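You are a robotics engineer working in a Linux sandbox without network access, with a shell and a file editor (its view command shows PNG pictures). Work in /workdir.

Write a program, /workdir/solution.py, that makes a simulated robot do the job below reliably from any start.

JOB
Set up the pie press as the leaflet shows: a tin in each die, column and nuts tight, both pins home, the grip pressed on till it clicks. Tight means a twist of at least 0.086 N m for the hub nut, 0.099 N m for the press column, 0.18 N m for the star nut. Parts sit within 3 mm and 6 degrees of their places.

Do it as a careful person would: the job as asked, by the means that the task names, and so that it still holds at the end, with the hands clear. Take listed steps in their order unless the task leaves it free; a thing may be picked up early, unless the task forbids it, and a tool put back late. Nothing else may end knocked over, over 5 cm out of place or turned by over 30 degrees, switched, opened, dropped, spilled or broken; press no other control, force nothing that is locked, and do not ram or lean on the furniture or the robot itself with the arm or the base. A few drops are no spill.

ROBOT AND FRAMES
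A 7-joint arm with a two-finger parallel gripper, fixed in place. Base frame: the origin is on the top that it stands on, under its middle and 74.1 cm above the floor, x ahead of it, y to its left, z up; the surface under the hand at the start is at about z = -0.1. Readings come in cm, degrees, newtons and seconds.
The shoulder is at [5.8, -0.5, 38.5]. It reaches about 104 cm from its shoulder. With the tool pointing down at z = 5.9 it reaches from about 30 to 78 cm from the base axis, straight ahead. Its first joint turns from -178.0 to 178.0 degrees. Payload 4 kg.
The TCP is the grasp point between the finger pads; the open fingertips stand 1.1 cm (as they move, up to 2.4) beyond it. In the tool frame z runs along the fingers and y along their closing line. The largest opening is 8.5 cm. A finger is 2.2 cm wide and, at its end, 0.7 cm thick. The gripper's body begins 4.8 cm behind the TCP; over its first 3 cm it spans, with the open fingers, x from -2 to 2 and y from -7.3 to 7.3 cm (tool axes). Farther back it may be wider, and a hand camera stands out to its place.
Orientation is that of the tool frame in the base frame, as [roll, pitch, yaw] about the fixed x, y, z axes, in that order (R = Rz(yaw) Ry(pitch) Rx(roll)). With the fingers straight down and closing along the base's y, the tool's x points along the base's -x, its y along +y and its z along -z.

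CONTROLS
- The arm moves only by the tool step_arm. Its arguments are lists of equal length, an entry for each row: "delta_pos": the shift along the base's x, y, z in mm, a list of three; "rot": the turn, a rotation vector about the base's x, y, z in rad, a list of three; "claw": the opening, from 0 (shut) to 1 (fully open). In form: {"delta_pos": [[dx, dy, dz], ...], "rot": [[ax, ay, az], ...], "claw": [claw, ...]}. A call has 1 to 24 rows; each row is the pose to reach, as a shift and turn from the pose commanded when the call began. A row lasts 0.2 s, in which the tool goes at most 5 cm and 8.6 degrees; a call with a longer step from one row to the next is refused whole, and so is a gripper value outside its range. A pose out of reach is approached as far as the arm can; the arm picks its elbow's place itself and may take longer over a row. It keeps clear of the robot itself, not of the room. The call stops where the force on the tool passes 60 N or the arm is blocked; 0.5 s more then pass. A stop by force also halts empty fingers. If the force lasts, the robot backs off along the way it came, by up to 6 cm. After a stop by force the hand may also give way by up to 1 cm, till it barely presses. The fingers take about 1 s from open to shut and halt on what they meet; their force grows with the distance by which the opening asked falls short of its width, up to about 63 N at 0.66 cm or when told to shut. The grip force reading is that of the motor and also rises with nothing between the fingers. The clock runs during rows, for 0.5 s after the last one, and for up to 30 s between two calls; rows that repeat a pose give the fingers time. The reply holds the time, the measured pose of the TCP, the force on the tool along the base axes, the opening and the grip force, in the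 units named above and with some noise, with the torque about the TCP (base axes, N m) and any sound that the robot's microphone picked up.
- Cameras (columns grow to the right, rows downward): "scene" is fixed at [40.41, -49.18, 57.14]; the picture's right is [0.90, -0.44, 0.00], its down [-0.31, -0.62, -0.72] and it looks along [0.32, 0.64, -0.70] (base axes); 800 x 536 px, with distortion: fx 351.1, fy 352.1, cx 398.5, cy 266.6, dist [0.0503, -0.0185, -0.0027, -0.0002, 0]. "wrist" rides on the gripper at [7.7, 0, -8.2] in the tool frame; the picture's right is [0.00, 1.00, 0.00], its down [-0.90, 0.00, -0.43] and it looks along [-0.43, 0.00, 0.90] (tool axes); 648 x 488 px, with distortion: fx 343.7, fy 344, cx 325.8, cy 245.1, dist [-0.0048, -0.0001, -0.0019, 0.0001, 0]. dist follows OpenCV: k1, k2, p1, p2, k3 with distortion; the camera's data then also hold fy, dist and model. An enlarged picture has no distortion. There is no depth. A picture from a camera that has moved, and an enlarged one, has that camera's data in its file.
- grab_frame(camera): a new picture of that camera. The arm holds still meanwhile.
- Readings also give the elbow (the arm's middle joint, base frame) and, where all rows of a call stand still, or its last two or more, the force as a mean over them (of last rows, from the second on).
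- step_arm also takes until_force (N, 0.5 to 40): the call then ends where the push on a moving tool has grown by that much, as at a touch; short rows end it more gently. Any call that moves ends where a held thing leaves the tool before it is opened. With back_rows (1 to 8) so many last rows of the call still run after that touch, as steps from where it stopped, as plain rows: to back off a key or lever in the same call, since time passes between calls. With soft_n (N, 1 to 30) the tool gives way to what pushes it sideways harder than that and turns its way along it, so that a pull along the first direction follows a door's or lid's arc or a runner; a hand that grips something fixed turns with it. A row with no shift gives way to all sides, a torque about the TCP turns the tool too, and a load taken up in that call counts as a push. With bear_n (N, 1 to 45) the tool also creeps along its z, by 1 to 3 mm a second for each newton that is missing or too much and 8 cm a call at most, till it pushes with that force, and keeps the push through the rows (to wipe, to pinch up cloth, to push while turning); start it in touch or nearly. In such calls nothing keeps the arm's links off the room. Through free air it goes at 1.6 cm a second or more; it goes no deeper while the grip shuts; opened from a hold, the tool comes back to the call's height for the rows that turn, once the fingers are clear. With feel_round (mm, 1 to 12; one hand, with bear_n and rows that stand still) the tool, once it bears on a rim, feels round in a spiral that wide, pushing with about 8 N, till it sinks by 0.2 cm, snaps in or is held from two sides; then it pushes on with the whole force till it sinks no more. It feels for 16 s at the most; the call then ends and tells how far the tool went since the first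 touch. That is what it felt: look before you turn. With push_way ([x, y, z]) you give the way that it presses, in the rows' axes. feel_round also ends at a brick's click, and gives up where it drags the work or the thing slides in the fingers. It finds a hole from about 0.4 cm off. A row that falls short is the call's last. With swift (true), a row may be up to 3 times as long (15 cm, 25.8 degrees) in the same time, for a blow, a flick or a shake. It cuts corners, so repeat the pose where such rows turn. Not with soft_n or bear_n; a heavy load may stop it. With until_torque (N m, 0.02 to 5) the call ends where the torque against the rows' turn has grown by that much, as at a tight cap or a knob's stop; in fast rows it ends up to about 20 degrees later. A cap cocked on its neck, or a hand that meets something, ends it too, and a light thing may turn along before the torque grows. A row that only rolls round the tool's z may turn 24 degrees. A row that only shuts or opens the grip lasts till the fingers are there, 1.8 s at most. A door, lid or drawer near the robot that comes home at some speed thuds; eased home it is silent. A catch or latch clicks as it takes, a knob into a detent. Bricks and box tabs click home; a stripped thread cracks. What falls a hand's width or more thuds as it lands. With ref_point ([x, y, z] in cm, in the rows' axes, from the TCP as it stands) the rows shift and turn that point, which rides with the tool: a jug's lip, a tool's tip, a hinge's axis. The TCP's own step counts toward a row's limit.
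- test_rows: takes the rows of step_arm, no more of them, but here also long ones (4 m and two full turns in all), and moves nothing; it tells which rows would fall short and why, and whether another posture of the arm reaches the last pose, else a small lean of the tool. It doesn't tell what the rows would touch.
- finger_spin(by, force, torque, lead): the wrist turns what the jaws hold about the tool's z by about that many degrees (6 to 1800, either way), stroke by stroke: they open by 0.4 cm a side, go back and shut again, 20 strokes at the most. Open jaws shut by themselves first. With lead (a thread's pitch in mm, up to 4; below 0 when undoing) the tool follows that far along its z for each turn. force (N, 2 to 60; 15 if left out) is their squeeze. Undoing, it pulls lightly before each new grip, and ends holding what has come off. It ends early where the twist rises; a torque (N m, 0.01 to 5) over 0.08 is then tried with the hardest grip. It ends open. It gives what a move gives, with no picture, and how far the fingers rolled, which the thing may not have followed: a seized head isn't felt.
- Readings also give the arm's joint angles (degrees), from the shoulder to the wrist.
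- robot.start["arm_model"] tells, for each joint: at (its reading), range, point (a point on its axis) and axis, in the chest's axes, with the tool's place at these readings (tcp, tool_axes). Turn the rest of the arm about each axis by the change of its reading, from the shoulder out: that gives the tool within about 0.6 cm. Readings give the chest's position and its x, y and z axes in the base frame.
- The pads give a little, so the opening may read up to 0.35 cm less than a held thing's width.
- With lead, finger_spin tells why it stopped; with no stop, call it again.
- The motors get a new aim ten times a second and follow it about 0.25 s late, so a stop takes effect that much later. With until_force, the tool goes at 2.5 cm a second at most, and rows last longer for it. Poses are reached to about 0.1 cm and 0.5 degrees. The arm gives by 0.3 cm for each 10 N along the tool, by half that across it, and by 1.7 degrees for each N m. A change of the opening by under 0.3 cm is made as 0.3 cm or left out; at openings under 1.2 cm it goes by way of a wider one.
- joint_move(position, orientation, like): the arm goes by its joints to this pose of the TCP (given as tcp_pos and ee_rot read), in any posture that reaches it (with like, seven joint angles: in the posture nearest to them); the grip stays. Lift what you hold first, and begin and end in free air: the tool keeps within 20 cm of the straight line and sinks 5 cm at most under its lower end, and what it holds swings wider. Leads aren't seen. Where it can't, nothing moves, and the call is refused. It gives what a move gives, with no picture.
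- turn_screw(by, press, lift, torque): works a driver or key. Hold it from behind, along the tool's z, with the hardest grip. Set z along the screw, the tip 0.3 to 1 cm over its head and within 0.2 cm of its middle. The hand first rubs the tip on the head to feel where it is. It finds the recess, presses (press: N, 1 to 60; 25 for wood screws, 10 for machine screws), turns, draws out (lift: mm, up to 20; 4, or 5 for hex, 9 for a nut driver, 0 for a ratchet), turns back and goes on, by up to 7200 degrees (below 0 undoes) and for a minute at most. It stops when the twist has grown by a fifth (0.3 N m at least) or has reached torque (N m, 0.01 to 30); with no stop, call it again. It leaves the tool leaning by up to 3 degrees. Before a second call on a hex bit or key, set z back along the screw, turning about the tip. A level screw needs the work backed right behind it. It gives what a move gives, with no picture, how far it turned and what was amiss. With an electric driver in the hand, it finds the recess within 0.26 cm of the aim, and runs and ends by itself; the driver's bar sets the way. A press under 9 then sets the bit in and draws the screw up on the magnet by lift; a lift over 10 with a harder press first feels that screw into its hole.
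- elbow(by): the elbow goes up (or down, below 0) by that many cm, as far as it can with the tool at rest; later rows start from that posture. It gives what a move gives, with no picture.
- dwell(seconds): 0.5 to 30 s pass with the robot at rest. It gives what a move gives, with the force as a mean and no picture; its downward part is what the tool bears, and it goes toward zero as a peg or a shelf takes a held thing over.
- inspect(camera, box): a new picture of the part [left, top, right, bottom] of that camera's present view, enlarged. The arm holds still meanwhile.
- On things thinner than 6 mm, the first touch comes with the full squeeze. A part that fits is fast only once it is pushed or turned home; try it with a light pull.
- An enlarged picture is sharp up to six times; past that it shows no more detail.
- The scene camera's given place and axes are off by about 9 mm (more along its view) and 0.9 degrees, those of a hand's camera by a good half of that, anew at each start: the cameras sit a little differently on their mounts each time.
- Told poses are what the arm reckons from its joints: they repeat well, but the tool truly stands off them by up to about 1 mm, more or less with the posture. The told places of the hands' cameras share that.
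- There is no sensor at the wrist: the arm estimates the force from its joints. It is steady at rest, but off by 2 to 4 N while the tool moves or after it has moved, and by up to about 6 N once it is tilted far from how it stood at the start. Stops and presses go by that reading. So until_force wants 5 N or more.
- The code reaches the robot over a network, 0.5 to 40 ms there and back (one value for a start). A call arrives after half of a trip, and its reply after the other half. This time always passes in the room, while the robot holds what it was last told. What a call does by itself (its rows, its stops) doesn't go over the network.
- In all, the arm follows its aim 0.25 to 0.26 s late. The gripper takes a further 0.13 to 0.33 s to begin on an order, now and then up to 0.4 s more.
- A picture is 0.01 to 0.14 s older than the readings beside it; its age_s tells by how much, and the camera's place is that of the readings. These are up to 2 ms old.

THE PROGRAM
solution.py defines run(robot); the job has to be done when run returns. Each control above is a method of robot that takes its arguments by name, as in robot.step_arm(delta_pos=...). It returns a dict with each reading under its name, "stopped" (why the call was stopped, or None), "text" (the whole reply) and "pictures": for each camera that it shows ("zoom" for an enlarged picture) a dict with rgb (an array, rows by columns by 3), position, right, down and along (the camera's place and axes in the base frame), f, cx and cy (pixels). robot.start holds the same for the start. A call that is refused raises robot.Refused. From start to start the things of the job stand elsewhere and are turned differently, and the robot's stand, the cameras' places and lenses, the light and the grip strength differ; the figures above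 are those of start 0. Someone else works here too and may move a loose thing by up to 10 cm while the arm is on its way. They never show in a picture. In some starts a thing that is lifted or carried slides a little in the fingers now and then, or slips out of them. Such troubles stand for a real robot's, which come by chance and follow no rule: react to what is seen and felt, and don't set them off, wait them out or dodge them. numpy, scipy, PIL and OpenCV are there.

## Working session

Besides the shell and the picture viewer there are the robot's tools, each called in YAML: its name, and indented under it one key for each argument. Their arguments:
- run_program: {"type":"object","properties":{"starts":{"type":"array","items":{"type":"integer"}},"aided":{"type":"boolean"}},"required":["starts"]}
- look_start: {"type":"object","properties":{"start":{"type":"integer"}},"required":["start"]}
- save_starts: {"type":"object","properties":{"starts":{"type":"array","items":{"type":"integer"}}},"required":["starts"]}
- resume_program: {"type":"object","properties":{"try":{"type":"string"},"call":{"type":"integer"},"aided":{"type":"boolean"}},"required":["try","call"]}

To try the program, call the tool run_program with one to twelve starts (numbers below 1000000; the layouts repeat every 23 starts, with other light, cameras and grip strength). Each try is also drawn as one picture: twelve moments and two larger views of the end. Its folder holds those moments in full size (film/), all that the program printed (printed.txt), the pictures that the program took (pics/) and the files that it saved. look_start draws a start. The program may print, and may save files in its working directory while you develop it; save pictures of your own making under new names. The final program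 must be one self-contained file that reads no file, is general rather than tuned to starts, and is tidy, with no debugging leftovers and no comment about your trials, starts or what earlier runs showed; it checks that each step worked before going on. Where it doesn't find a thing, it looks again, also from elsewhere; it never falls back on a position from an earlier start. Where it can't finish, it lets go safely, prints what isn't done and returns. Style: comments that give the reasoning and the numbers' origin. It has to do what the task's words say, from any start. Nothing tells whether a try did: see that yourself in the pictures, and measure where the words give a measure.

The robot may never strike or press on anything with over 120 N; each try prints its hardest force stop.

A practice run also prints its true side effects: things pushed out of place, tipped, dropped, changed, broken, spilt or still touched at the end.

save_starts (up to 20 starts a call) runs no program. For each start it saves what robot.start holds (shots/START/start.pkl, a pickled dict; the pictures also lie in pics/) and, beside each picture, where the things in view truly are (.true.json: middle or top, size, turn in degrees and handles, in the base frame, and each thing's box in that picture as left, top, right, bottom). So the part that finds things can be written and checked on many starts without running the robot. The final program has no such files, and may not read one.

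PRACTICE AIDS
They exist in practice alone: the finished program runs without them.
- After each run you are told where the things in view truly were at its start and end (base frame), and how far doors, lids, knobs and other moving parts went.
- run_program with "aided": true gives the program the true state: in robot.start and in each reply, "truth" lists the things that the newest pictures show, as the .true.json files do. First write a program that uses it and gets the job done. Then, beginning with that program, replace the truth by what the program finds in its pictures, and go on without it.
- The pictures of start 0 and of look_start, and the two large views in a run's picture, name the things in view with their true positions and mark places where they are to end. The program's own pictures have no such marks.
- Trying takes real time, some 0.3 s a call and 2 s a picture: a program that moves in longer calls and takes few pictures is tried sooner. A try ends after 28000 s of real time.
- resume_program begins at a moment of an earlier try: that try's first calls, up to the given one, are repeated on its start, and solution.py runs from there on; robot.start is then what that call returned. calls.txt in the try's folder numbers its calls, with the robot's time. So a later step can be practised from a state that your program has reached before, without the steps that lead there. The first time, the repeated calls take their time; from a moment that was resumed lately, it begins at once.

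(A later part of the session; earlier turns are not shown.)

```bash
cd /workdir && ls src dev old && wc -l src/*.py
```

```text
dev:
b.sh
defs2.py
e1.py
e2.py
e3.py
e4.py
e5.py
ed.py
ev.py
h1.py
h2.py
lib.py
lib0.py
m.py
o1.py
o2.py
o3.py
o4.py
off.py
p1.py
p2.py
res.sh
sim.py
t1.py
t2.py
t3.py
tail.py

old:
src_025

src:
10_base.py
20_solids.py
30_kit.py
40_vision.py
50_arm.py
60_plan.py
65_room.py
70_bench.py
80_job.py
   84 src/10_base.py
  149 src/20_solids.py
   87 src/30_kit.py
  224 src/40_vision.py
  191 src/50_arm.py
  140 src/60_plan.py
  184 src/65_room.py
  257 src/70_bench.py
  314 src/80_job.py
 1630 total
# Notes (pie press)
Leaflet (tmp/leaflet.png): 1 plate; 2 column on stud; 3 sleeve on column + washer on spindle; 4 turntable; 5 hub nut + index pin;
6 four dies; 7 four tins; 8 punch in the tin next to the column; 9 head over column+punch stem; 10 lever in the head's slot + star nut;
11 pivot pin (from the index pin's side); 12 grip on the lever tang (click).
Kit layout on the board is the same in all starts; board yaw 128..143 deg, shifted; far die at the limit of reach (104 cm). Start 3 does not run.
Arm = Kinova Gen3 + Robotiq 2F-85. dev/lib0.py + dev/eN.py -> solution.py for experiments.
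```

```bash
cd /workdir && cat src/80_job.py
```

```text
# ---------------------------------------------------------------------------
# Handling a part.
# ---------------------------------------------------------------------------

TOUCH = 8.0         # N: clear of the force reading's noise, and well under the 20 that slide the press
NEARLY = 0.25       # a part this near the end of its way has gone in; the job allows 0.3

# Sideways offsets to try when a part stops at a hole's mouth. The chamfers guide it in from
# about 0.1 cm off, so neighbouring tries lie about that far apart.
AROUND = [0 * X] * 2 + [apply(turn(angle * Z), radius * X) for radius, count in ((0.12, 6), (0.24, 10))
                        for angle in np.arange(count) * 360 / count]
ACROSS = [offset * X for offset in (0, -0.05, 0.05, 0, -0.1, 0.1, -0.05, 0.05, -0.15, 0.15, -0.1, 0.1, -0.2, 0.2)]


class Fitter(Bench):
    """Picks parts up, pushes them into their places and lets them go."""

    def pick(self, part, goal, straight=False):
        """Takes a part so that it can be left at the goal. Returns the goal, turned to suit the hold."""
        for _ in range(4):
            if part.lost_at is not None:
                self.search(part)
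            plan = self.room(part).best_hold(part, goal, straight)
            if plan is None:
                self.restand(part)
            elif self.take(part, *plan[:2]):
                return plan[2]
        raise Trouble(f"the {part.name} can't be taken as it lies")

    def take(self, part, hold, tool):
        """Pinches and lifts a part. Returns False if it is no longer where it was."""
        arm = self.arm
        near = part.cloud[np.hypot(*(part.cloud - hold.point)[:, :2].T) < 3]
        clear = fingertip(hold.width) - apply(inv(tool), near)[:, 2].min()      # fingertips just off the part
        expected = part.pose
        arm.open_to(hold.width + TAKING_GAP)
        self.travel(expected @ tool @ shift(-(clear + 2) * Z))
        if shoulder_load(arm.pose, part.mass) > 0.95 and arm.reply["elbow"][2] > SHOULDER[2] + 5:
            arm.swing_elbow_out()
        if not self.sight(part):
            part.lost_at = part.middle()
            return False
        if abs(part.points() - part.points(expected)).max() > 1.0:
            return False
        arm.glide(part.pose @ tool @ shift(-(clear + 0.3) * Z))
        arm.move(part.pose @ tool, pace=0.4, until_force=1.5 * TOUCH)
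        if norm(place(arm.pose) - place(part.pose @ tool)) > NEARLY:
            raise Trouble(f"the fingers met something on the way to the {part.name}")
        arm.open_to(hold.width - part.squeeze)
        grasp = inv(arm.pose) @ part.pose
        self.held, self.hold = part, hold
        self.grasp = shift(-apply(grasp, hold.point)[1] * Y) @ grasp
        self.check_grip()
        self.lift()
        return True

    def lift(self):
        """Raises the held part off its peg. At full stretch the arm may lack the strength; then it
        draws the part toward itself as it rises."""
        height = self.arm.pose[2, 3]
        self.arm.slide(3.2 * Z, pace=1.0)
        self.check_grip()
        if self.arm.pose[2, 3] < height + 2 and shoulder_load(self.arm.pose, self.held.mass) > 0.95:
            self.arm.slide(6 * unit((SHOULDER - place(self.arm.pose)) * (X + Y)), pace=0.5, until_force=2 * TOUCH)
        self.look_in_hand()

    def look_in_hand(self):
        """Measures how the part sits in the fingers, where it may have slid."""
        self.check_grip()
        pose, frame = self.arm.pose @ self.grasp, self.arm.pose.copy()
        frame[:3, 3] = apply(pose, self.hold.point)
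        found = self.measure(self.held, pose, frame, GRIPPED, SLIPPED)
        if found is None:
            raise Trouble(f"the {self.held.name} does not show in the fingers")
        self.grasp = inv(self.arm.pose) @ found

    def bring(self, pose):
        """Carries the held part to a pose, and sees how it is held there."""
        self.travel(pose @ inv(self.grasp))
        self.look_in_hand()

    def short_of(self, goal):
        return apply(inv(goal), place(self.arm.pose @ self.grasp))[2]

    def push(self, goal, force=TOUCH):
        """Moves the held part to a pose, or as far as it goes with a force. A stop takes a quarter
        of a second, so the rows are as short as one call allows, down to 1.5 mm."""
        tool = goal @ inv(self.grasp)
        self.arm.move(tool, pace=max(0.15, norm(place(tool) - place(self.arm.aim)) / 23), until_force=force)
        self.check_grip()

    def insert(self, goal, depth, beyond=0.3, offsets=AROUND, nearly=NEARLY):
        """Pushes the held part `depth` along the goal's -z, aiming `beyond` the goal so that it
        seats. If it stops short, it is drawn back and tried a little to the side. Returns the goal
        as it was reached."""
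        for offset in offsets:
            aim = goal @ shift(offset)
            self.arm.glide(aim @ shift((depth + 0.25) * Z) @ inv(self.grasp), pace=1.5)
            self.push(aim @ shift(-beyond * Z))
            self.look_in_hand()
            if self.short_of(aim) < nearly:
                return aim
            self.arm.slide(max(0.3, depth + 0.25 - self.short_of(aim)) * goal[:3, 2], pace=1.0)
        raise Trouble(f"the {self.held.name} does not go in")

    def release(self, pose):
        """Leaves the held part, which should come to rest at the pose, and backs off far enough to see it."""
        self.held.pose, self.held = pose, None
        self.arm.open_to(max(self.arm.width, self.hold.width + LEAVING_GAP))
        self.arm.glide(self.arm.aim @ shift(-(self.hold.bite + 4.5) * Z), pace=1.5)

    def set_down(self, pose):
        """Sets the held part down from above, outside the press."""
        self.travel(shift(3 * Z) @ pose @ inv(self.grasp))
        self.push(shift(-0.1 * Z) @ pose)
        self.release(pose)

    def restand(self, part):
        """Stands a part upright on a free spot in easy reach, where it can be taken afresh."""
        room = self.room(part)
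        spots = [self.board @ shift(x, y, BOARD) for x in range(-32, 33, 4) for y in range(-10, 11, 4)]
        spots = [spot for spot in spots if 38 < norm((place(spot) - SHOULDER)[:2]) < 74
                 and room.gaps(shift(Z) @ spot, [part.box], 1.0).min() > 0.9]
        for spot in sorted(spots, key=lambda spot: norm(place(spot) - part.middle()))[:6]:
            plan = room.best_hold(part, spot)
            if plan:
                if self.take(part, *plan[:2]):
                    self.set_down(plan[2])
                return
        raise Trouble(f"the fingers can't get at the {part.name}")

    def let_go(self):
        """Frees the hand after trouble: a held part goes back to where it was taken from."""
        if self.held:
            self.set_down(self.held.pose)
        elif self.hold:
            self.arm.open_to(max(self.arm.width, self.hold.width + LEAVING_GAP))
            self.arm.move(self.arm.aim @ shift(-6 * Z), pace=1.5)


# ---------------------------------------------------------------------------
# The leaflet's steps. Seats are given in the press frame; their heights are
# the sums of the sizes of the parts beneath.
# ---------------------------------------------------------------------------

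ON_STUD = shift(COLUMN_Y * Y)
# Dies are taken from near to far. The farthest needs a flat hand, so it gets the side toward the robot.
STATIONS = [shift(DIE_RING * way) for way in (Y, -X, -Y, X)]


class Assembly(Fitter):

    def steps(self):
        """Each part in the leaflet's order, with what fits it. The twists asked are about twice the
        job's, since the wrist's torque is only an estimate; the leads are those of M10 and M8."""
        yield "column", partial(self.screw_on, seat=ON_STUD, stud=1.42, lead=1.5, torque=0.2, guides=["plate"])
        # The column's top and the plate keep the fingers from taking sleeve and washer all the way.
        yield "sleeve", partial(self.put, seat=ON_STUD @ shift(0.8 * Z), depth=13.8, guides=["column"], drop=1.9)
        yield "washer", partial(self.put, seat=np.eye(4), depth=5.06, guides=["spindle"], drop=0.5)
        yield "turntable", partial(self.put, seat=shift(0.3 * Z), depth=4.76, guides=["plate"])
        yield "hub nut", partial(self.screw_on, seat=shift(3.87 * Z), stud=1.2, lead=1.25, torque=0.18,
                                 guides=["spindle", "turntable"])
        yield "index pin", self.fit_index_pin
        for k, station in enumerate(STATIONS, 1):
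            yield f"die {k}", partial(self.put, seat=station @ shift(0.5 * Z), depth=0.8, guides=["turntable"])
        for k, station in enumerate(STATIONS, 1):
            yield f"tin {k}", partial(self.put, seat=station @ shift(1.68 * Z), depth=1.5, drop=0.02)
        yield "punch", partial(self.put, seat=STATIONS[0] @ shift(1.76 * Z), depth=2.1, drop=0.02)
        yield "head", partial(self.put, seat=ON_STUD @ shift(7.0 * Z), depth=7.6)
        yield "lever", self.fit_lever
        yield "star nut", partial(self.screw_on, seat=ON_STUD @ shift(13.4 * Z), stud=1.2, lead=1.25, torque=0.32,
                                  guides=["column"])
        yield "pivot pin", self.fit_pivot_pin
        yield "grip", self.fit_grip

    def mount(self, name, fit):
        """Fits a part; after trouble it frees the hand, looks the press over and tries again."""
        for tries_left in reversed(range(5)):
            try:
                fit(self.bodies[name])
                self.fixed_to_press.append(name)
                self.arm.rest()
                return
            except Trouble as trouble:
                if not tries_left:
                    raise
                print(f"Trying the {name} again: {trouble}.")
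            with suppress(Trouble):
                self.let_go()
            if self.held:
                raise Trouble(f"the {name} can't be put down")
            self.arm.rest()
            self.find_press_again()

    def offer(self, goal, depth, guides):
        """Brings the held part to 2.5 cm before its hole. The arm's error changes with its posture,
        so the guides, the bodies round the hole, are measured from there. Returns the goal corrected."""
        self.bring(goal @ shift((depth + 2.5) * Z))
        if not guides:
            return goal
        mouth = apply(goal, depth * Z)
        view = self.eye.look_at([mouth], max(3.0, self.held.box.high[0] + 0.5))
        terms = [(view, body.shape, self.screens(body, mouth), lambda x, body=body: (view.pose, shift(x) @ body.pose))
                 for body in map(self.bodies.get, guides)]
        return shift(fit_edges(terms, np.zeros(3), (0.08, 0.08, 0.03), (0.08, 0.04, 0.02))) @ goal

    def confirm(self, part, likely=SEATED):
        """Checks in a picture that a part sits at the pose where it was left."""
        seat = part.pose
        if not self.sight(part, likely):
            raise Trouble(f"the {part.name} does not show in its place")
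        if norm(part.middle() - part.middle(seat)) > NEARLY or norm(swing(seat[:3, 2], part.pose[:3, 2])) > 5:
            raise Trouble(f"the {part.name} sits askew")

    def put(self, part, seat, depth, guides=(), drop=0.0):
        """Lowers a part over or into others; with a `drop`, it is let go that far above its seat."""
        goal = self.pick(part, self.press @ seat @ shift(drop * Z))
        goal = self.offer(goal, depth - drop, guides)
        self.insert(goal, depth - drop, beyond=0.0 if drop else 0.3)
        self.release(goal @ shift(-drop * Z))
        self.confirm(part)

    def screw_on(self, part, seat, stud, lead, torque, guides):
        """Sets a part on a stud of that length and turns it till it is tight."""
        thread = 0.68       # how far above its seat a part rests on the thread's start
        goal = self.pick(part, self.press @ seat @ shift(thread * Z), straight=True)
        goal = self.offer(goal, stud - thread, guides)
        # The fingers turn about the tool's z; a part off that axis would wrench at the stud.
        if norm(place(self.grasp)[:2]) > 0.2 or norm(swing(-Z, self.grasp[:3, 2])) > 2.5:
            raise Trouble(f"the {part.name} has slid off the middle of the fingers")
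        self.insert(goal, stud - thread)
        for _ in range(5):      # a call gives two to three turns, and the threads are six long
            reply = self.arm.call("finger_spin", by=1800, lead=lead, torque=torque)
            if reply["stopped"]:
                break
        self.release(goal @ shift(-thread * Z))
        self.confirm(part, SEATED._replace(turns=grid((0, 0, part.repeat / 2), 3), spread=SEATED.spread[:5] + (30,)))
        if "torque asked" not in (reply["stopped"] or ""):
            raise Trouble(f"the {part.name} did not come tight ({reply['stopped']})")

    def fit_index_pin(self, pin):
        """The pin goes through the turntable into the plate. If the turntable has turned, the pin
        is first put into it alone and draws it round."""
        goal = self.pick(pin, self.press @ shift(BUSH - 1.1 * Z))
        turntable = self.bodies["turntable"]
        self.bring(goal @ shift(4.9 * Z))
        self.sight(turntable, Leeway((0.03, 0.03, 0, 0, 0, 20), (0, 0, 0), 0.2, grid((0, 0, 45), 2)))
        offset = min((apply(turntable.pose @ turn(90 * k * Z), BUSH) - place(goal) for k in range(4)), key=norm)
        offset[2] = 0
        if norm(offset) > 0.12:
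            self.insert(shift(offset) @ goal @ shift(1.5 * Z), 0.9, beyond=0.0)
            self.push(goal @ shift(1.5 * Z))
            self.arm.slide(2 * Z, pace=1.0)
            turntable.pose = self.press @ shift(0.3 * Z)
        goal = self.offer(goal, 2.4, ["turntable"])
        self.insert(goal, 2.4)
        self.release(goal)
        self.confirm(pin)

    def fit_lever(self, lever):
        """The slot is hardly wider than the lever. The lever goes in 0.3 cm clear of the slot's back,
        so that only the sideways fit matters, and is then slid back till the cross holes meet."""
        goal = self.pick(lever, self.bodies["head"].pose @ shift(PIVOT - 0.05 * Z))
        ahead = self.offer(goal @ shift(-0.3 * Y), 1.65, [])
        self.push(self.insert(ahead, 1.65, beyond=-0.1, offsets=ACROSS, nearly=0.7) @ shift(0, 0.3, 0.05))
        self.release(goal)
        self.confirm(lever)
        if abs(apply(inv(goal), place(lever.pose))[1]) > 0.15:      # what the pin's point can still draw in
            raise Trouble("the lever's hole is not in line with the head's")

    def fit_pivot_pin(self, pin):
        goal = self.pick(pin, self.bodies["head"].pose @ shift(PIVOT + (1.09 - 3.2) * X) @ Z_TO_X)
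        goal = self.offer(goal, 3.2, ["head"])
        self.insert(goal, 3.2, beyond=0.15)
        self.release(goal)
        self.confirm(pin, SEATED._replace(spread=(0.08, 0.08, 0.05, 2, 2, 2)))

    def fit_grip(self, grip):
        """The lever has side play, so its tang is measured first. The grip is pushed harder only
        once it is on the tang, and is let go only after the click."""
        lever = self.bodies["lever"]
        self.arm.open_to(4.0)
        self.travel(self.eye.viewpoint(lever.middle(), 17, heading(self.press[:3, 1]), 0))
        if not self.sight(lever, SEATED._replace(turns=grid((0, 0, 4), 2))):
            raise Trouble("the lever does not show in its place")
        goal = self.pick(grip, level(lever.pose) @ shift(-5.2 * Y) @ Z_TO_FRONT)
        goal = self.offer(goal, 2.4, ["lever"])
        self.arm.sounds = ""
        reached = self.insert(goal @ shift(1.2 * Z), 1.2, beyond=0.0) @ shift(-1.2 * Z)
        for force in (12, 18, 26, 36, 48):
            # The arm gives by 0.15 cm for each 10 N, so the aim has to lie that much deeper.
            self.push(reached @ shift(-(0.1 + 0.015 * force) * Z), force)
            if self.arm.sounds:
                self.release(goal)
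                self.confirm(grip, SEATED._replace(spread=(0.15, 0.15, 0.1, 1, 1, 2)))
                return
        self.arm.slide(4 * goal[:3, 2], pace=0.5)
        raise Trouble("the grip did not click")


def run(robot):
    job = Assembly(robot)
    try:
        job.survey()
        for name, fit in job.steps():
            job.mount(name, fit)
        print("The pie press is set up.")
    except (Trouble, robot.Refused) as trouble:
        missing = [name for name, _ in job.steps() if name not in job.fixed_to_press]
        print(f"Stopped: {trouble}. Not fitted: {', '.join(missing) or 'nothing'}.")
        with suppress(Trouble, robot.Refused):
            job.let_go()
```

```bash
cd /workdir && cat src/10_base.py src/20_solids.py src/30_kit.py
```

```text
from collections import Counter, namedtuple
from contextlib import suppress
from functools import cache, cached_property, partial

import cv2
import numpy as np
from scipy.optimize import least_squares
from scipy.spatial.transform import Rotation


# ---------------------------------------------------------------------------
# Poses. Lengths are in cm and angles in degrees; a pose is a 4 x 4 matrix.
# ---------------------------------------------------------------------------

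X, Y, Z = np.eye(3)


def vec(*values):
    return np.array(values, float)


def norm(v):
    return float(np.linalg.norm(v))


def unit(v):
    return np.asarray(v, float) / max(norm(v), 1e-12)


def shift(*offset):
    """A pure shift, given as three numbers or as one vector."""
    pose = np.eye(4)
    pose[:3, 3] = offset if len(offset) == 3 else offset[0]
    return pose


def turn(rotvec):
    """A pure turn, given as its axis times its angle."""
    pose = np.eye(4)
    pose[:3, :3] = cv2.Rodrigues(np.radians(np.asarray(rotvec, float)))[0]
    return pose


def turn_about(point, rotvec):
    return shift(point) @ turn(rotvec) @ shift(-np.asarray(point, float))


def inv(pose):
    out = np.eye(4)
    out[:3, :3] = pose[:3, :3].T
    out[:3, 3] = -pose[:3, :3].T @ pose[:3, 3]
    return out


def apply(pose, points):
    return np.asarray(points, float) @ pose[:3, :3].T + pose[:3, 3]


def place(pose):
    return pose[:3, 3].copy()


def turn_between(start, goal):
    """The turn (axis times angle, outer axes) that takes one pose's attitude to another's."""
    return Rotation.from_matrix(goal[:3, :3] @ start[:3, :3].T).as_rotvec(degrees=True)


def swing(start, goal):
    """The least turn that takes one direction to another."""
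    axis = np.cross(start, goal)
    return unit(axis) * np.degrees(np.arctan2(norm(axis), np.dot(start, goal)))


def heading(v):
    return float(np.degrees(np.arctan2(v[1], v[0])))


def wrap(angle, period=360.0):
    return (angle + period / 2) % period - period / 2


def level(pose):
    """The pose with its z turned upright."""
    return shift(place(pose)) @ turn(heading(pose[:3, 0]) * Z)


# ---------------------------------------------------------------------------
# Solids. Each gives the points of its edges as seen from an eye, with their
# tangents, and tells which points it hides from that eye.
# ---------------------------------------------------------------------------

SKIN = 0.012    # a sight line has to cut this deep into a solid to count as hidden


def line_points(a, b, gap):
    count = max(2, int(norm(b - a) / gap + 0.37))
    share = (np.arange(count)[:, None] + 0.5) / count
    return a + share * (b - a), np.tile(unit(b - a), (count, 1))


def circle_points(radius, z, gap):
    count = max(16, int(2 * np.pi * radius / gap))
    angle = np.arange(count) * 2 * np.pi / count
    c, s = np.cos(angle), np.sin(angle)
    return np.c_[radius * c, radius * s, np.full(count, z)], np.c_[-s, c, np.zeros(count)]


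class Lathe:
    """A turned solid. The profile lists (radius, height) anticlockwise: out along the bottom, up
    the outside, in along the top. Its corners listed in `soft` show no edge."""

    def __init__(self, profile, pose=np.eye(4), soft=()):
        self.profile, self.pose, self.soft = np.array(profile, float), pose, soft

    def edges(self, eye, gap):
        found = [circle_points(r, z, gap) for i, (r, z) in enumerate(self.profile)
                 if r > 0 and i not in self.soft]
        away, bearing = np.hypot(eye[0], eye[1]), np.arctan2(eye[1], eye[0])
        for (r0, z0), (r1, z1) in zip(self.profile, self.profile[1:]):
            if z1 - z0 < 0.25:
                continue
            # A cone's outline lies where its tangent plane passes through the eye.
            at_eye = r0 + (r1 - r0) * (eye[2] - z0) / (z1 - z0)
            if abs(at_eye) < away:
                for side in (-1, 1):
                    angle = bearing + side * np.arccos(at_eye / away)
                    out = vec(np.cos(angle), np.sin(angle), 0)
                    found.append(line_points(r0 * out + z0 * Z, r1 * out + z1 * Z, gap))
        return found

    def surface(self, gap):
        rings = [self.profile]
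        for a, b in zip(self.profile, self.profile[1:]):
            if norm(b - a) > 1.5 * gap:
                rings.append(line_points(a, b, gap)[0])
        return np.vstack([circle_points(r, z, gap)[0] for r, z in np.vstack(rings)])

    def hides(self, points, eye):
        ray = eye - points
        length = np.linalg.norm(ray, axis=1)
        ray /= length[:, None]
        (px, py, pz), (dx, dy, dz) = points.T, ray.T
        hidden = np.zeros(len(points), bool)
        for (r0, z0), (r1, z1) in zip(self.profile, np.roll(self.profile, -1, 0)):
            if abs(z1 - z0) < 1e-3:
                t = (z0 - pz) / np.where(abs(dz) < 1e-9, 1e-9, dz)
                r = np.hypot(px + t * dx, py + t * dy)
                hidden |= (t > 4 * SKIN) & (t < length) & (r > min(r0, r1)) & (r < max(r0, r1) - SKIN)
            elif max(r0, r1) > 0:
                slope = (r1 - r0) / (z1 - z0)
                r = r0 - SKIN * np.sign(z1 - z0) + slope * (pz - z0)
                a = dx ** 2 + dy ** 2 - (slope * dz) ** 2 + 1e-12
                b = px * dx + py * dy - r * slope * dz
                root = b ** 2 - a * (px ** 2 + py ** 2 - r ** 2)
                for side in (-1, 1):
                    t = (side * np.sqrt(np.maximum(root, 0)) - b) / a
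                    z = pz + t * dz
                    hidden |= (root > 0) & (t > 4 * SKIN) & (t < length) & (z > min(z0, z1)) & (z < max(z0, z1))
        return hidden


class Block:
    """A box between two corners; one that is not `sharp` only hides things."""

    def __init__(self, low, high, pose=np.eye(4), sharp=True):
        self.low, self.high = np.minimum(low, high).astype(float), np.maximum(low, high).astype(float)
        self.pose, self.sharp = pose, sharp

    def edges(self, eye, gap):
        found = []
        for axis in range(3) if self.sharp else ():
            for corner in ((0, 0, 0), (0, 0, 1), (0, 1, 0), (0, 1, 1)):
                a = np.where(np.roll(corner, axis), self.high, self.low)
                b = a.copy()
                b[axis] = self.high[axis]
                found.append(line_points(a, b, gap))
        return found

    def surface(self, gap):
        axes = [np.linspace(a, b, int((b - a) / gap) + 2) for a, b in zip(self.low, self.high)]
        points = np.stack(np.meshgrid(*axes), -1).reshape(-1, 3)
        return points[((points == self.low) | (points == self.high)).any(1)]

    def hides(self, points, eye):
        ray = eye - points + 1e-9
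        a, b = (self.low + SKIN - points) / ray, (self.high - SKIN - points) / ray
        enter, leave = np.minimum(a, b).max(1), np.maximum(a, b).min(1)
        return (enter < leave) & (leave > 0) & (leave < 1)


class Loop:
    """A closed line on a surface, such as a hole's mouth: a circle, or a wavy one with `lobes`."""

    def __init__(self, radius, pose, lobes=0, wave=0.0):
        self.radius, self.pose, self.lobes, self.wave = radius, pose, lobes, wave

    def edges(self, eye, gap):
        points = circle_points(self.radius, 0.0, gap)[0]
        angle = np.arctan2(points[:, 1], points[:, 0])
        points *= 1 + self.wave / self.radius * np.cos(self.lobes * angle)[:, None]
        tangents = np.roll(points, -1, 0) - np.roll(points, 1, 0)
        return [(points, tangents / np.linalg.norm(tangents, axis=1)[:, None])]

    def surface(self, gap):
        return self.edges(None, gap)[0][0]

    def hides(self, points, eye):
        return np.zeros(len(points), bool)


def all_edges(shape, eye, gap):
    """Edge points and tangents of a shape (a list of solids), hidden or not, in its own frame."""
    points, tangents = [], []
    for solid in shape:
        for p, t in solid.edges(apply(inv(solid.pose), eye), gap):
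            points.append(apply(solid.pose, p))
            tangents.append(t @ solid.pose[:3, :3].T)
    return np.vstack(points), np.vstack(tangents)


def surface_of(shape, gap=0.5):
    return np.vstack([apply(solid.pose, solid.surface(gap)) for solid in shape])


def hidden_by(bodies, points, eye):
    """Which of the points any of the bodies, pairs of shape and pose, hides from the eye."""
    hidden = np.zeros(len(points), bool)
    for shape, pose in bodies:
        for solid in shape:
            back = inv(pose @ solid.pose)
            left = np.flatnonzero(~hidden)
            hidden[left] = solid.hides(apply(back, points[left]), apply(back, eye))
    return hidden


# ---------------------------------------------------------------------------
# The kit. Sizes were measured by fitting these solids to enlarged pictures
# taken from several sides. The press frame has its origin at the spindle's
# foot on the base plate, y toward the column's stud and z up. Each part's own
# z is its axis and points up when the part stands as in the leaflet.
# ---------------------------------------------------------------------------

BOARD = -1.75           # top of the wooden board that the parts lie on
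BOARD_LOW, BOARD_HIGH = vec(-43.0, -17.5, BOARD - 1.5), vec(43.0, 16.0, BOARD)
COLUMN_Y = 11.8         # stud for the column
DIE_RING = 5.4          # radius on which the turntable carries the dies
BUSH = vec(4.95, -4.95, 0)      # hole in the plate for the index pin
PIVOT = vec(0, -3.22, 5.19)     # cross hole of the head, in the head's frame
Z_TO_X, Z_TO_FRONT = turn(90 * Y), turn(90 * X)

PLATE = [Block((-9.5, -9.5, -1.5), (9.5, 14.5, 0)), Loop(0.8, shift(BUSH)), Loop(0.365, shift(BUSH))]
SPINDLE = [Lathe([(0, 0), (0.6, 0), (0.6, 3.72), (0.45, 3.87), (0.39, 3.87), (0.39, 4.96), (0.3, 5.06),
                  (0, 5.06)], soft=(2, 4))]
STUD = [Lathe([(0, 0), (0.49, 0), (0.49, 1.31), (0.4, 1.42), (0, 1.42)], shift(0, COLUMN_Y, 0))]

COLUMN = [Lathe([(0, 0), (1.69, 0), (1.69, 0.79), (1.095, 0.79), (1.095, 13.1), (0.89, 13.31), (0.39, 13.31),
                 (0.39, 14.47), (0.3, 14.57), (0, 14.57)], soft=(4,))]
SLEEVE = [Lathe([(1.135, 0), (1.6, 0), (1.6, 6.16), (1.25, 6.2), (1.135, 6.08)])]
WASHER = [Lathe([(0.635, 0.05), (2.0, 0.05), (2.0, 0.25), (1.95, 0.3), (0.69, 0.3), (0.635, 0.25)], soft=(0, 3, 5))]
TURNTABLE = ([Lathe([(0.62, 0), (8.5, 0), (8.5, 1.0), (1.48, 1.0), (1.48, 3.5), (0.62, 3.5)])]
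             + [Loop(2.335, turn(90 * k * Z) @ shift(DIE_RING, 0, 1.0)) for k in range(4)]
             + [Loop(0.33, turn(90 * k * Z) @ shift(BUSH + Z)) for k in range(4)])
HUB_NUT = [Lathe([(0.43, 0), (0.92, 0), (0.92, 0.63), (1.47, 0.63), (1.47, 1.72), (1.375, 1.8), (0.43, 1.8)])]
INDEX_PIN = [Lathe([(0, 0), (0.15, 0), (0.3, 0.2), (0.3, 2.4), (0.8, 2.4), (0.8, 4.05), (0.65, 4.2), (0, 4.2)],
                   soft=(2, 5))]
DIE = [Lathe([(0, 0), (2.18, 0), (2.3, 0.12), (2.3, 0.8), (2.87, 0.8), (2.87, 2.69), (2.37, 2.69),
              (1.83, 1.18), (0, 1.18)])]
TIN = [Lathe([(0, 0), (1.73, 0), (2.44, 2.08), (2.7, 2.08), (2.7, 2.16), (2.395, 2.16), (1.67, 0.08),
              (0, 0.08)], soft=(2, 3))]
PUNCH = [Lathe([(0, 0), (1.45, 0), (2.155, 2.56), (0.6, 2.56), (0.6, 9.48), (0.48, 9.6), (0, 9.6)], soft=(4,))]
HEAD = ([Lathe([(1.13, 0), (1.79, 0), (1.79, 6.37), (1.28, 6.37), (1.13, 6.22)]),
         Lathe([(0.64, 0), (1.395, 0), (1.395, 2.33), (0.84, 2.33), (0.64, 2.16)], shift(0, -6.4, 0)),
         Block((-1.09, -1.42, 0), (1.09, -5.55, 2.33)), Block((-1.09, -1.42, 2.33), (1.09, -4.3, 4.42)),
         Block((-1.09, -1.42, 4.42), (1.09, -2.42, 6.05))]
        + [Block((side * 0.575, -2.42, 4.42), (side * 1.09, -4.3, 6.05)) for side in (-1, 1)]
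        + [Loop(0.32, shift(PIVOT + side * 1.09 * X) @ Z_TO_X) for side in (-1, 1)])
STAR_NUT = [Lathe([(0.43, 0), (0.9, 0), (0.9, 0.24), (1.45, 0.48), (1.45, 0.72), (1.45, 0.96), (1.45, 1.2),
                   (1.45, 1.44), (1.45, 1.66), (1.36, 1.78), (0.43, 1.78)], soft=range(2, 10)),
            Loop(1.536, shift(1.78 * Z), 6, 0.173), Loop(1.625, shift(1.68 * Z), 6, 0.173),
            Loop(1.625, shift(0.61 * Z), 6, 0.173)]
# The lever's origin is its cross hole; it points along -y, as it does in the press.
LEVER = ([Block((-0.465, 0.7, -0.7), (0.465, -5.2, 0.7)),
          Lathe([(0, 5.2), (0.395, 5.2), (0.395, 7.48), (0.28, 7.6), (0, 7.6)], Z_TO_FRONT, soft=(2,))]
         + [Loop(0.335, shift(side * 0.48 * X) @ Z_TO_X) for side in (-1, 1)])
# The pivot pin's origin is its tip, the grip's is its mouth.
PIVOT_PIN = [Lathe([(0, 0), (0.145, 0), (0.3, 0.2), (0.3, 3.2), (0.8, 3.2), (0.8, 4.85), (0.645, 5.0), (0, 5.0)],
                   soft=(2, 5))]
GRIP = [Lathe([(0.41, 0), (1.05, 0), (1.05, 2.59), (1.285, 8.16), (0.895, 8.9), (0, 8.9), (0, 2.59),
               (0.41, 2.59)], soft=(3, 7))]


# ---------------------------------------------------------------------------
# The hand, as boxes in the tool frame.
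# ---------------------------------------------------------------------------

FULL_OPENING = 8.5


def fingertip(opening):
    """How far the fingertips stand beyond the TCP. They swing on 5.75 cm links, which gives
    the stated 1.1 cm when open and 2.4 cm when nearly shut."""
    return np.sqrt(5.75 ** 2 - (opening / 2 - 0.57) ** 2) - 3.3


def hand_shape(opening):
    half, tip = opening / 2, fingertip(opening)
    boxes = [((-2.0, -7.3, -10.0), (2.0, 7.3, -4.8)),       # body with the finger links
             ((-3.8, -2.7, -15.0), (3.8, 2.7, -8.5)),       # round housing, as two boxes
             ((-2.7, -3.8, -15.0), (2.7, 3.8, -8.5)),
             ((-4.6, -3.3, -35.0), (4.6, 3.3, -14.0)),      # wrist, likewise
             ((-3.3, -4.6, -35.0), (3.3, 4.6, -14.0)),
             ((-5.3, -1.6, -11.5), (-3.0, 1.6, -7.9)),      # block opposite the camera
             ((3.0, -2.4, -14.0), (10.6, 2.4, -7.2)),       # hand camera on its bracket
             ((3.0, -4.6, -19.0), (8.5, 4.6, -13.0))]       # housing on the wrist
    for side in (-1, 1):
        boxes += [((-1.1, side * half, tip - 3.8), (1.1, side * (half + 0.75), tip)),
                  ((-1.1, side * half, tip - 3.8), (1.1, side * (half + 1.3), tip - 1.2)),
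                  ((-1.95, side * (half + 0.15), -4.8), (1.95, side * (half + 1.4), tip - 3.8)),
                  ((-1.4, side * (half + 1.4), -4.8), (1.4, side * (half + 3.15), tip - 3.8))]
    return [Block(low, high, sharp=False) for low, high in boxes]
```

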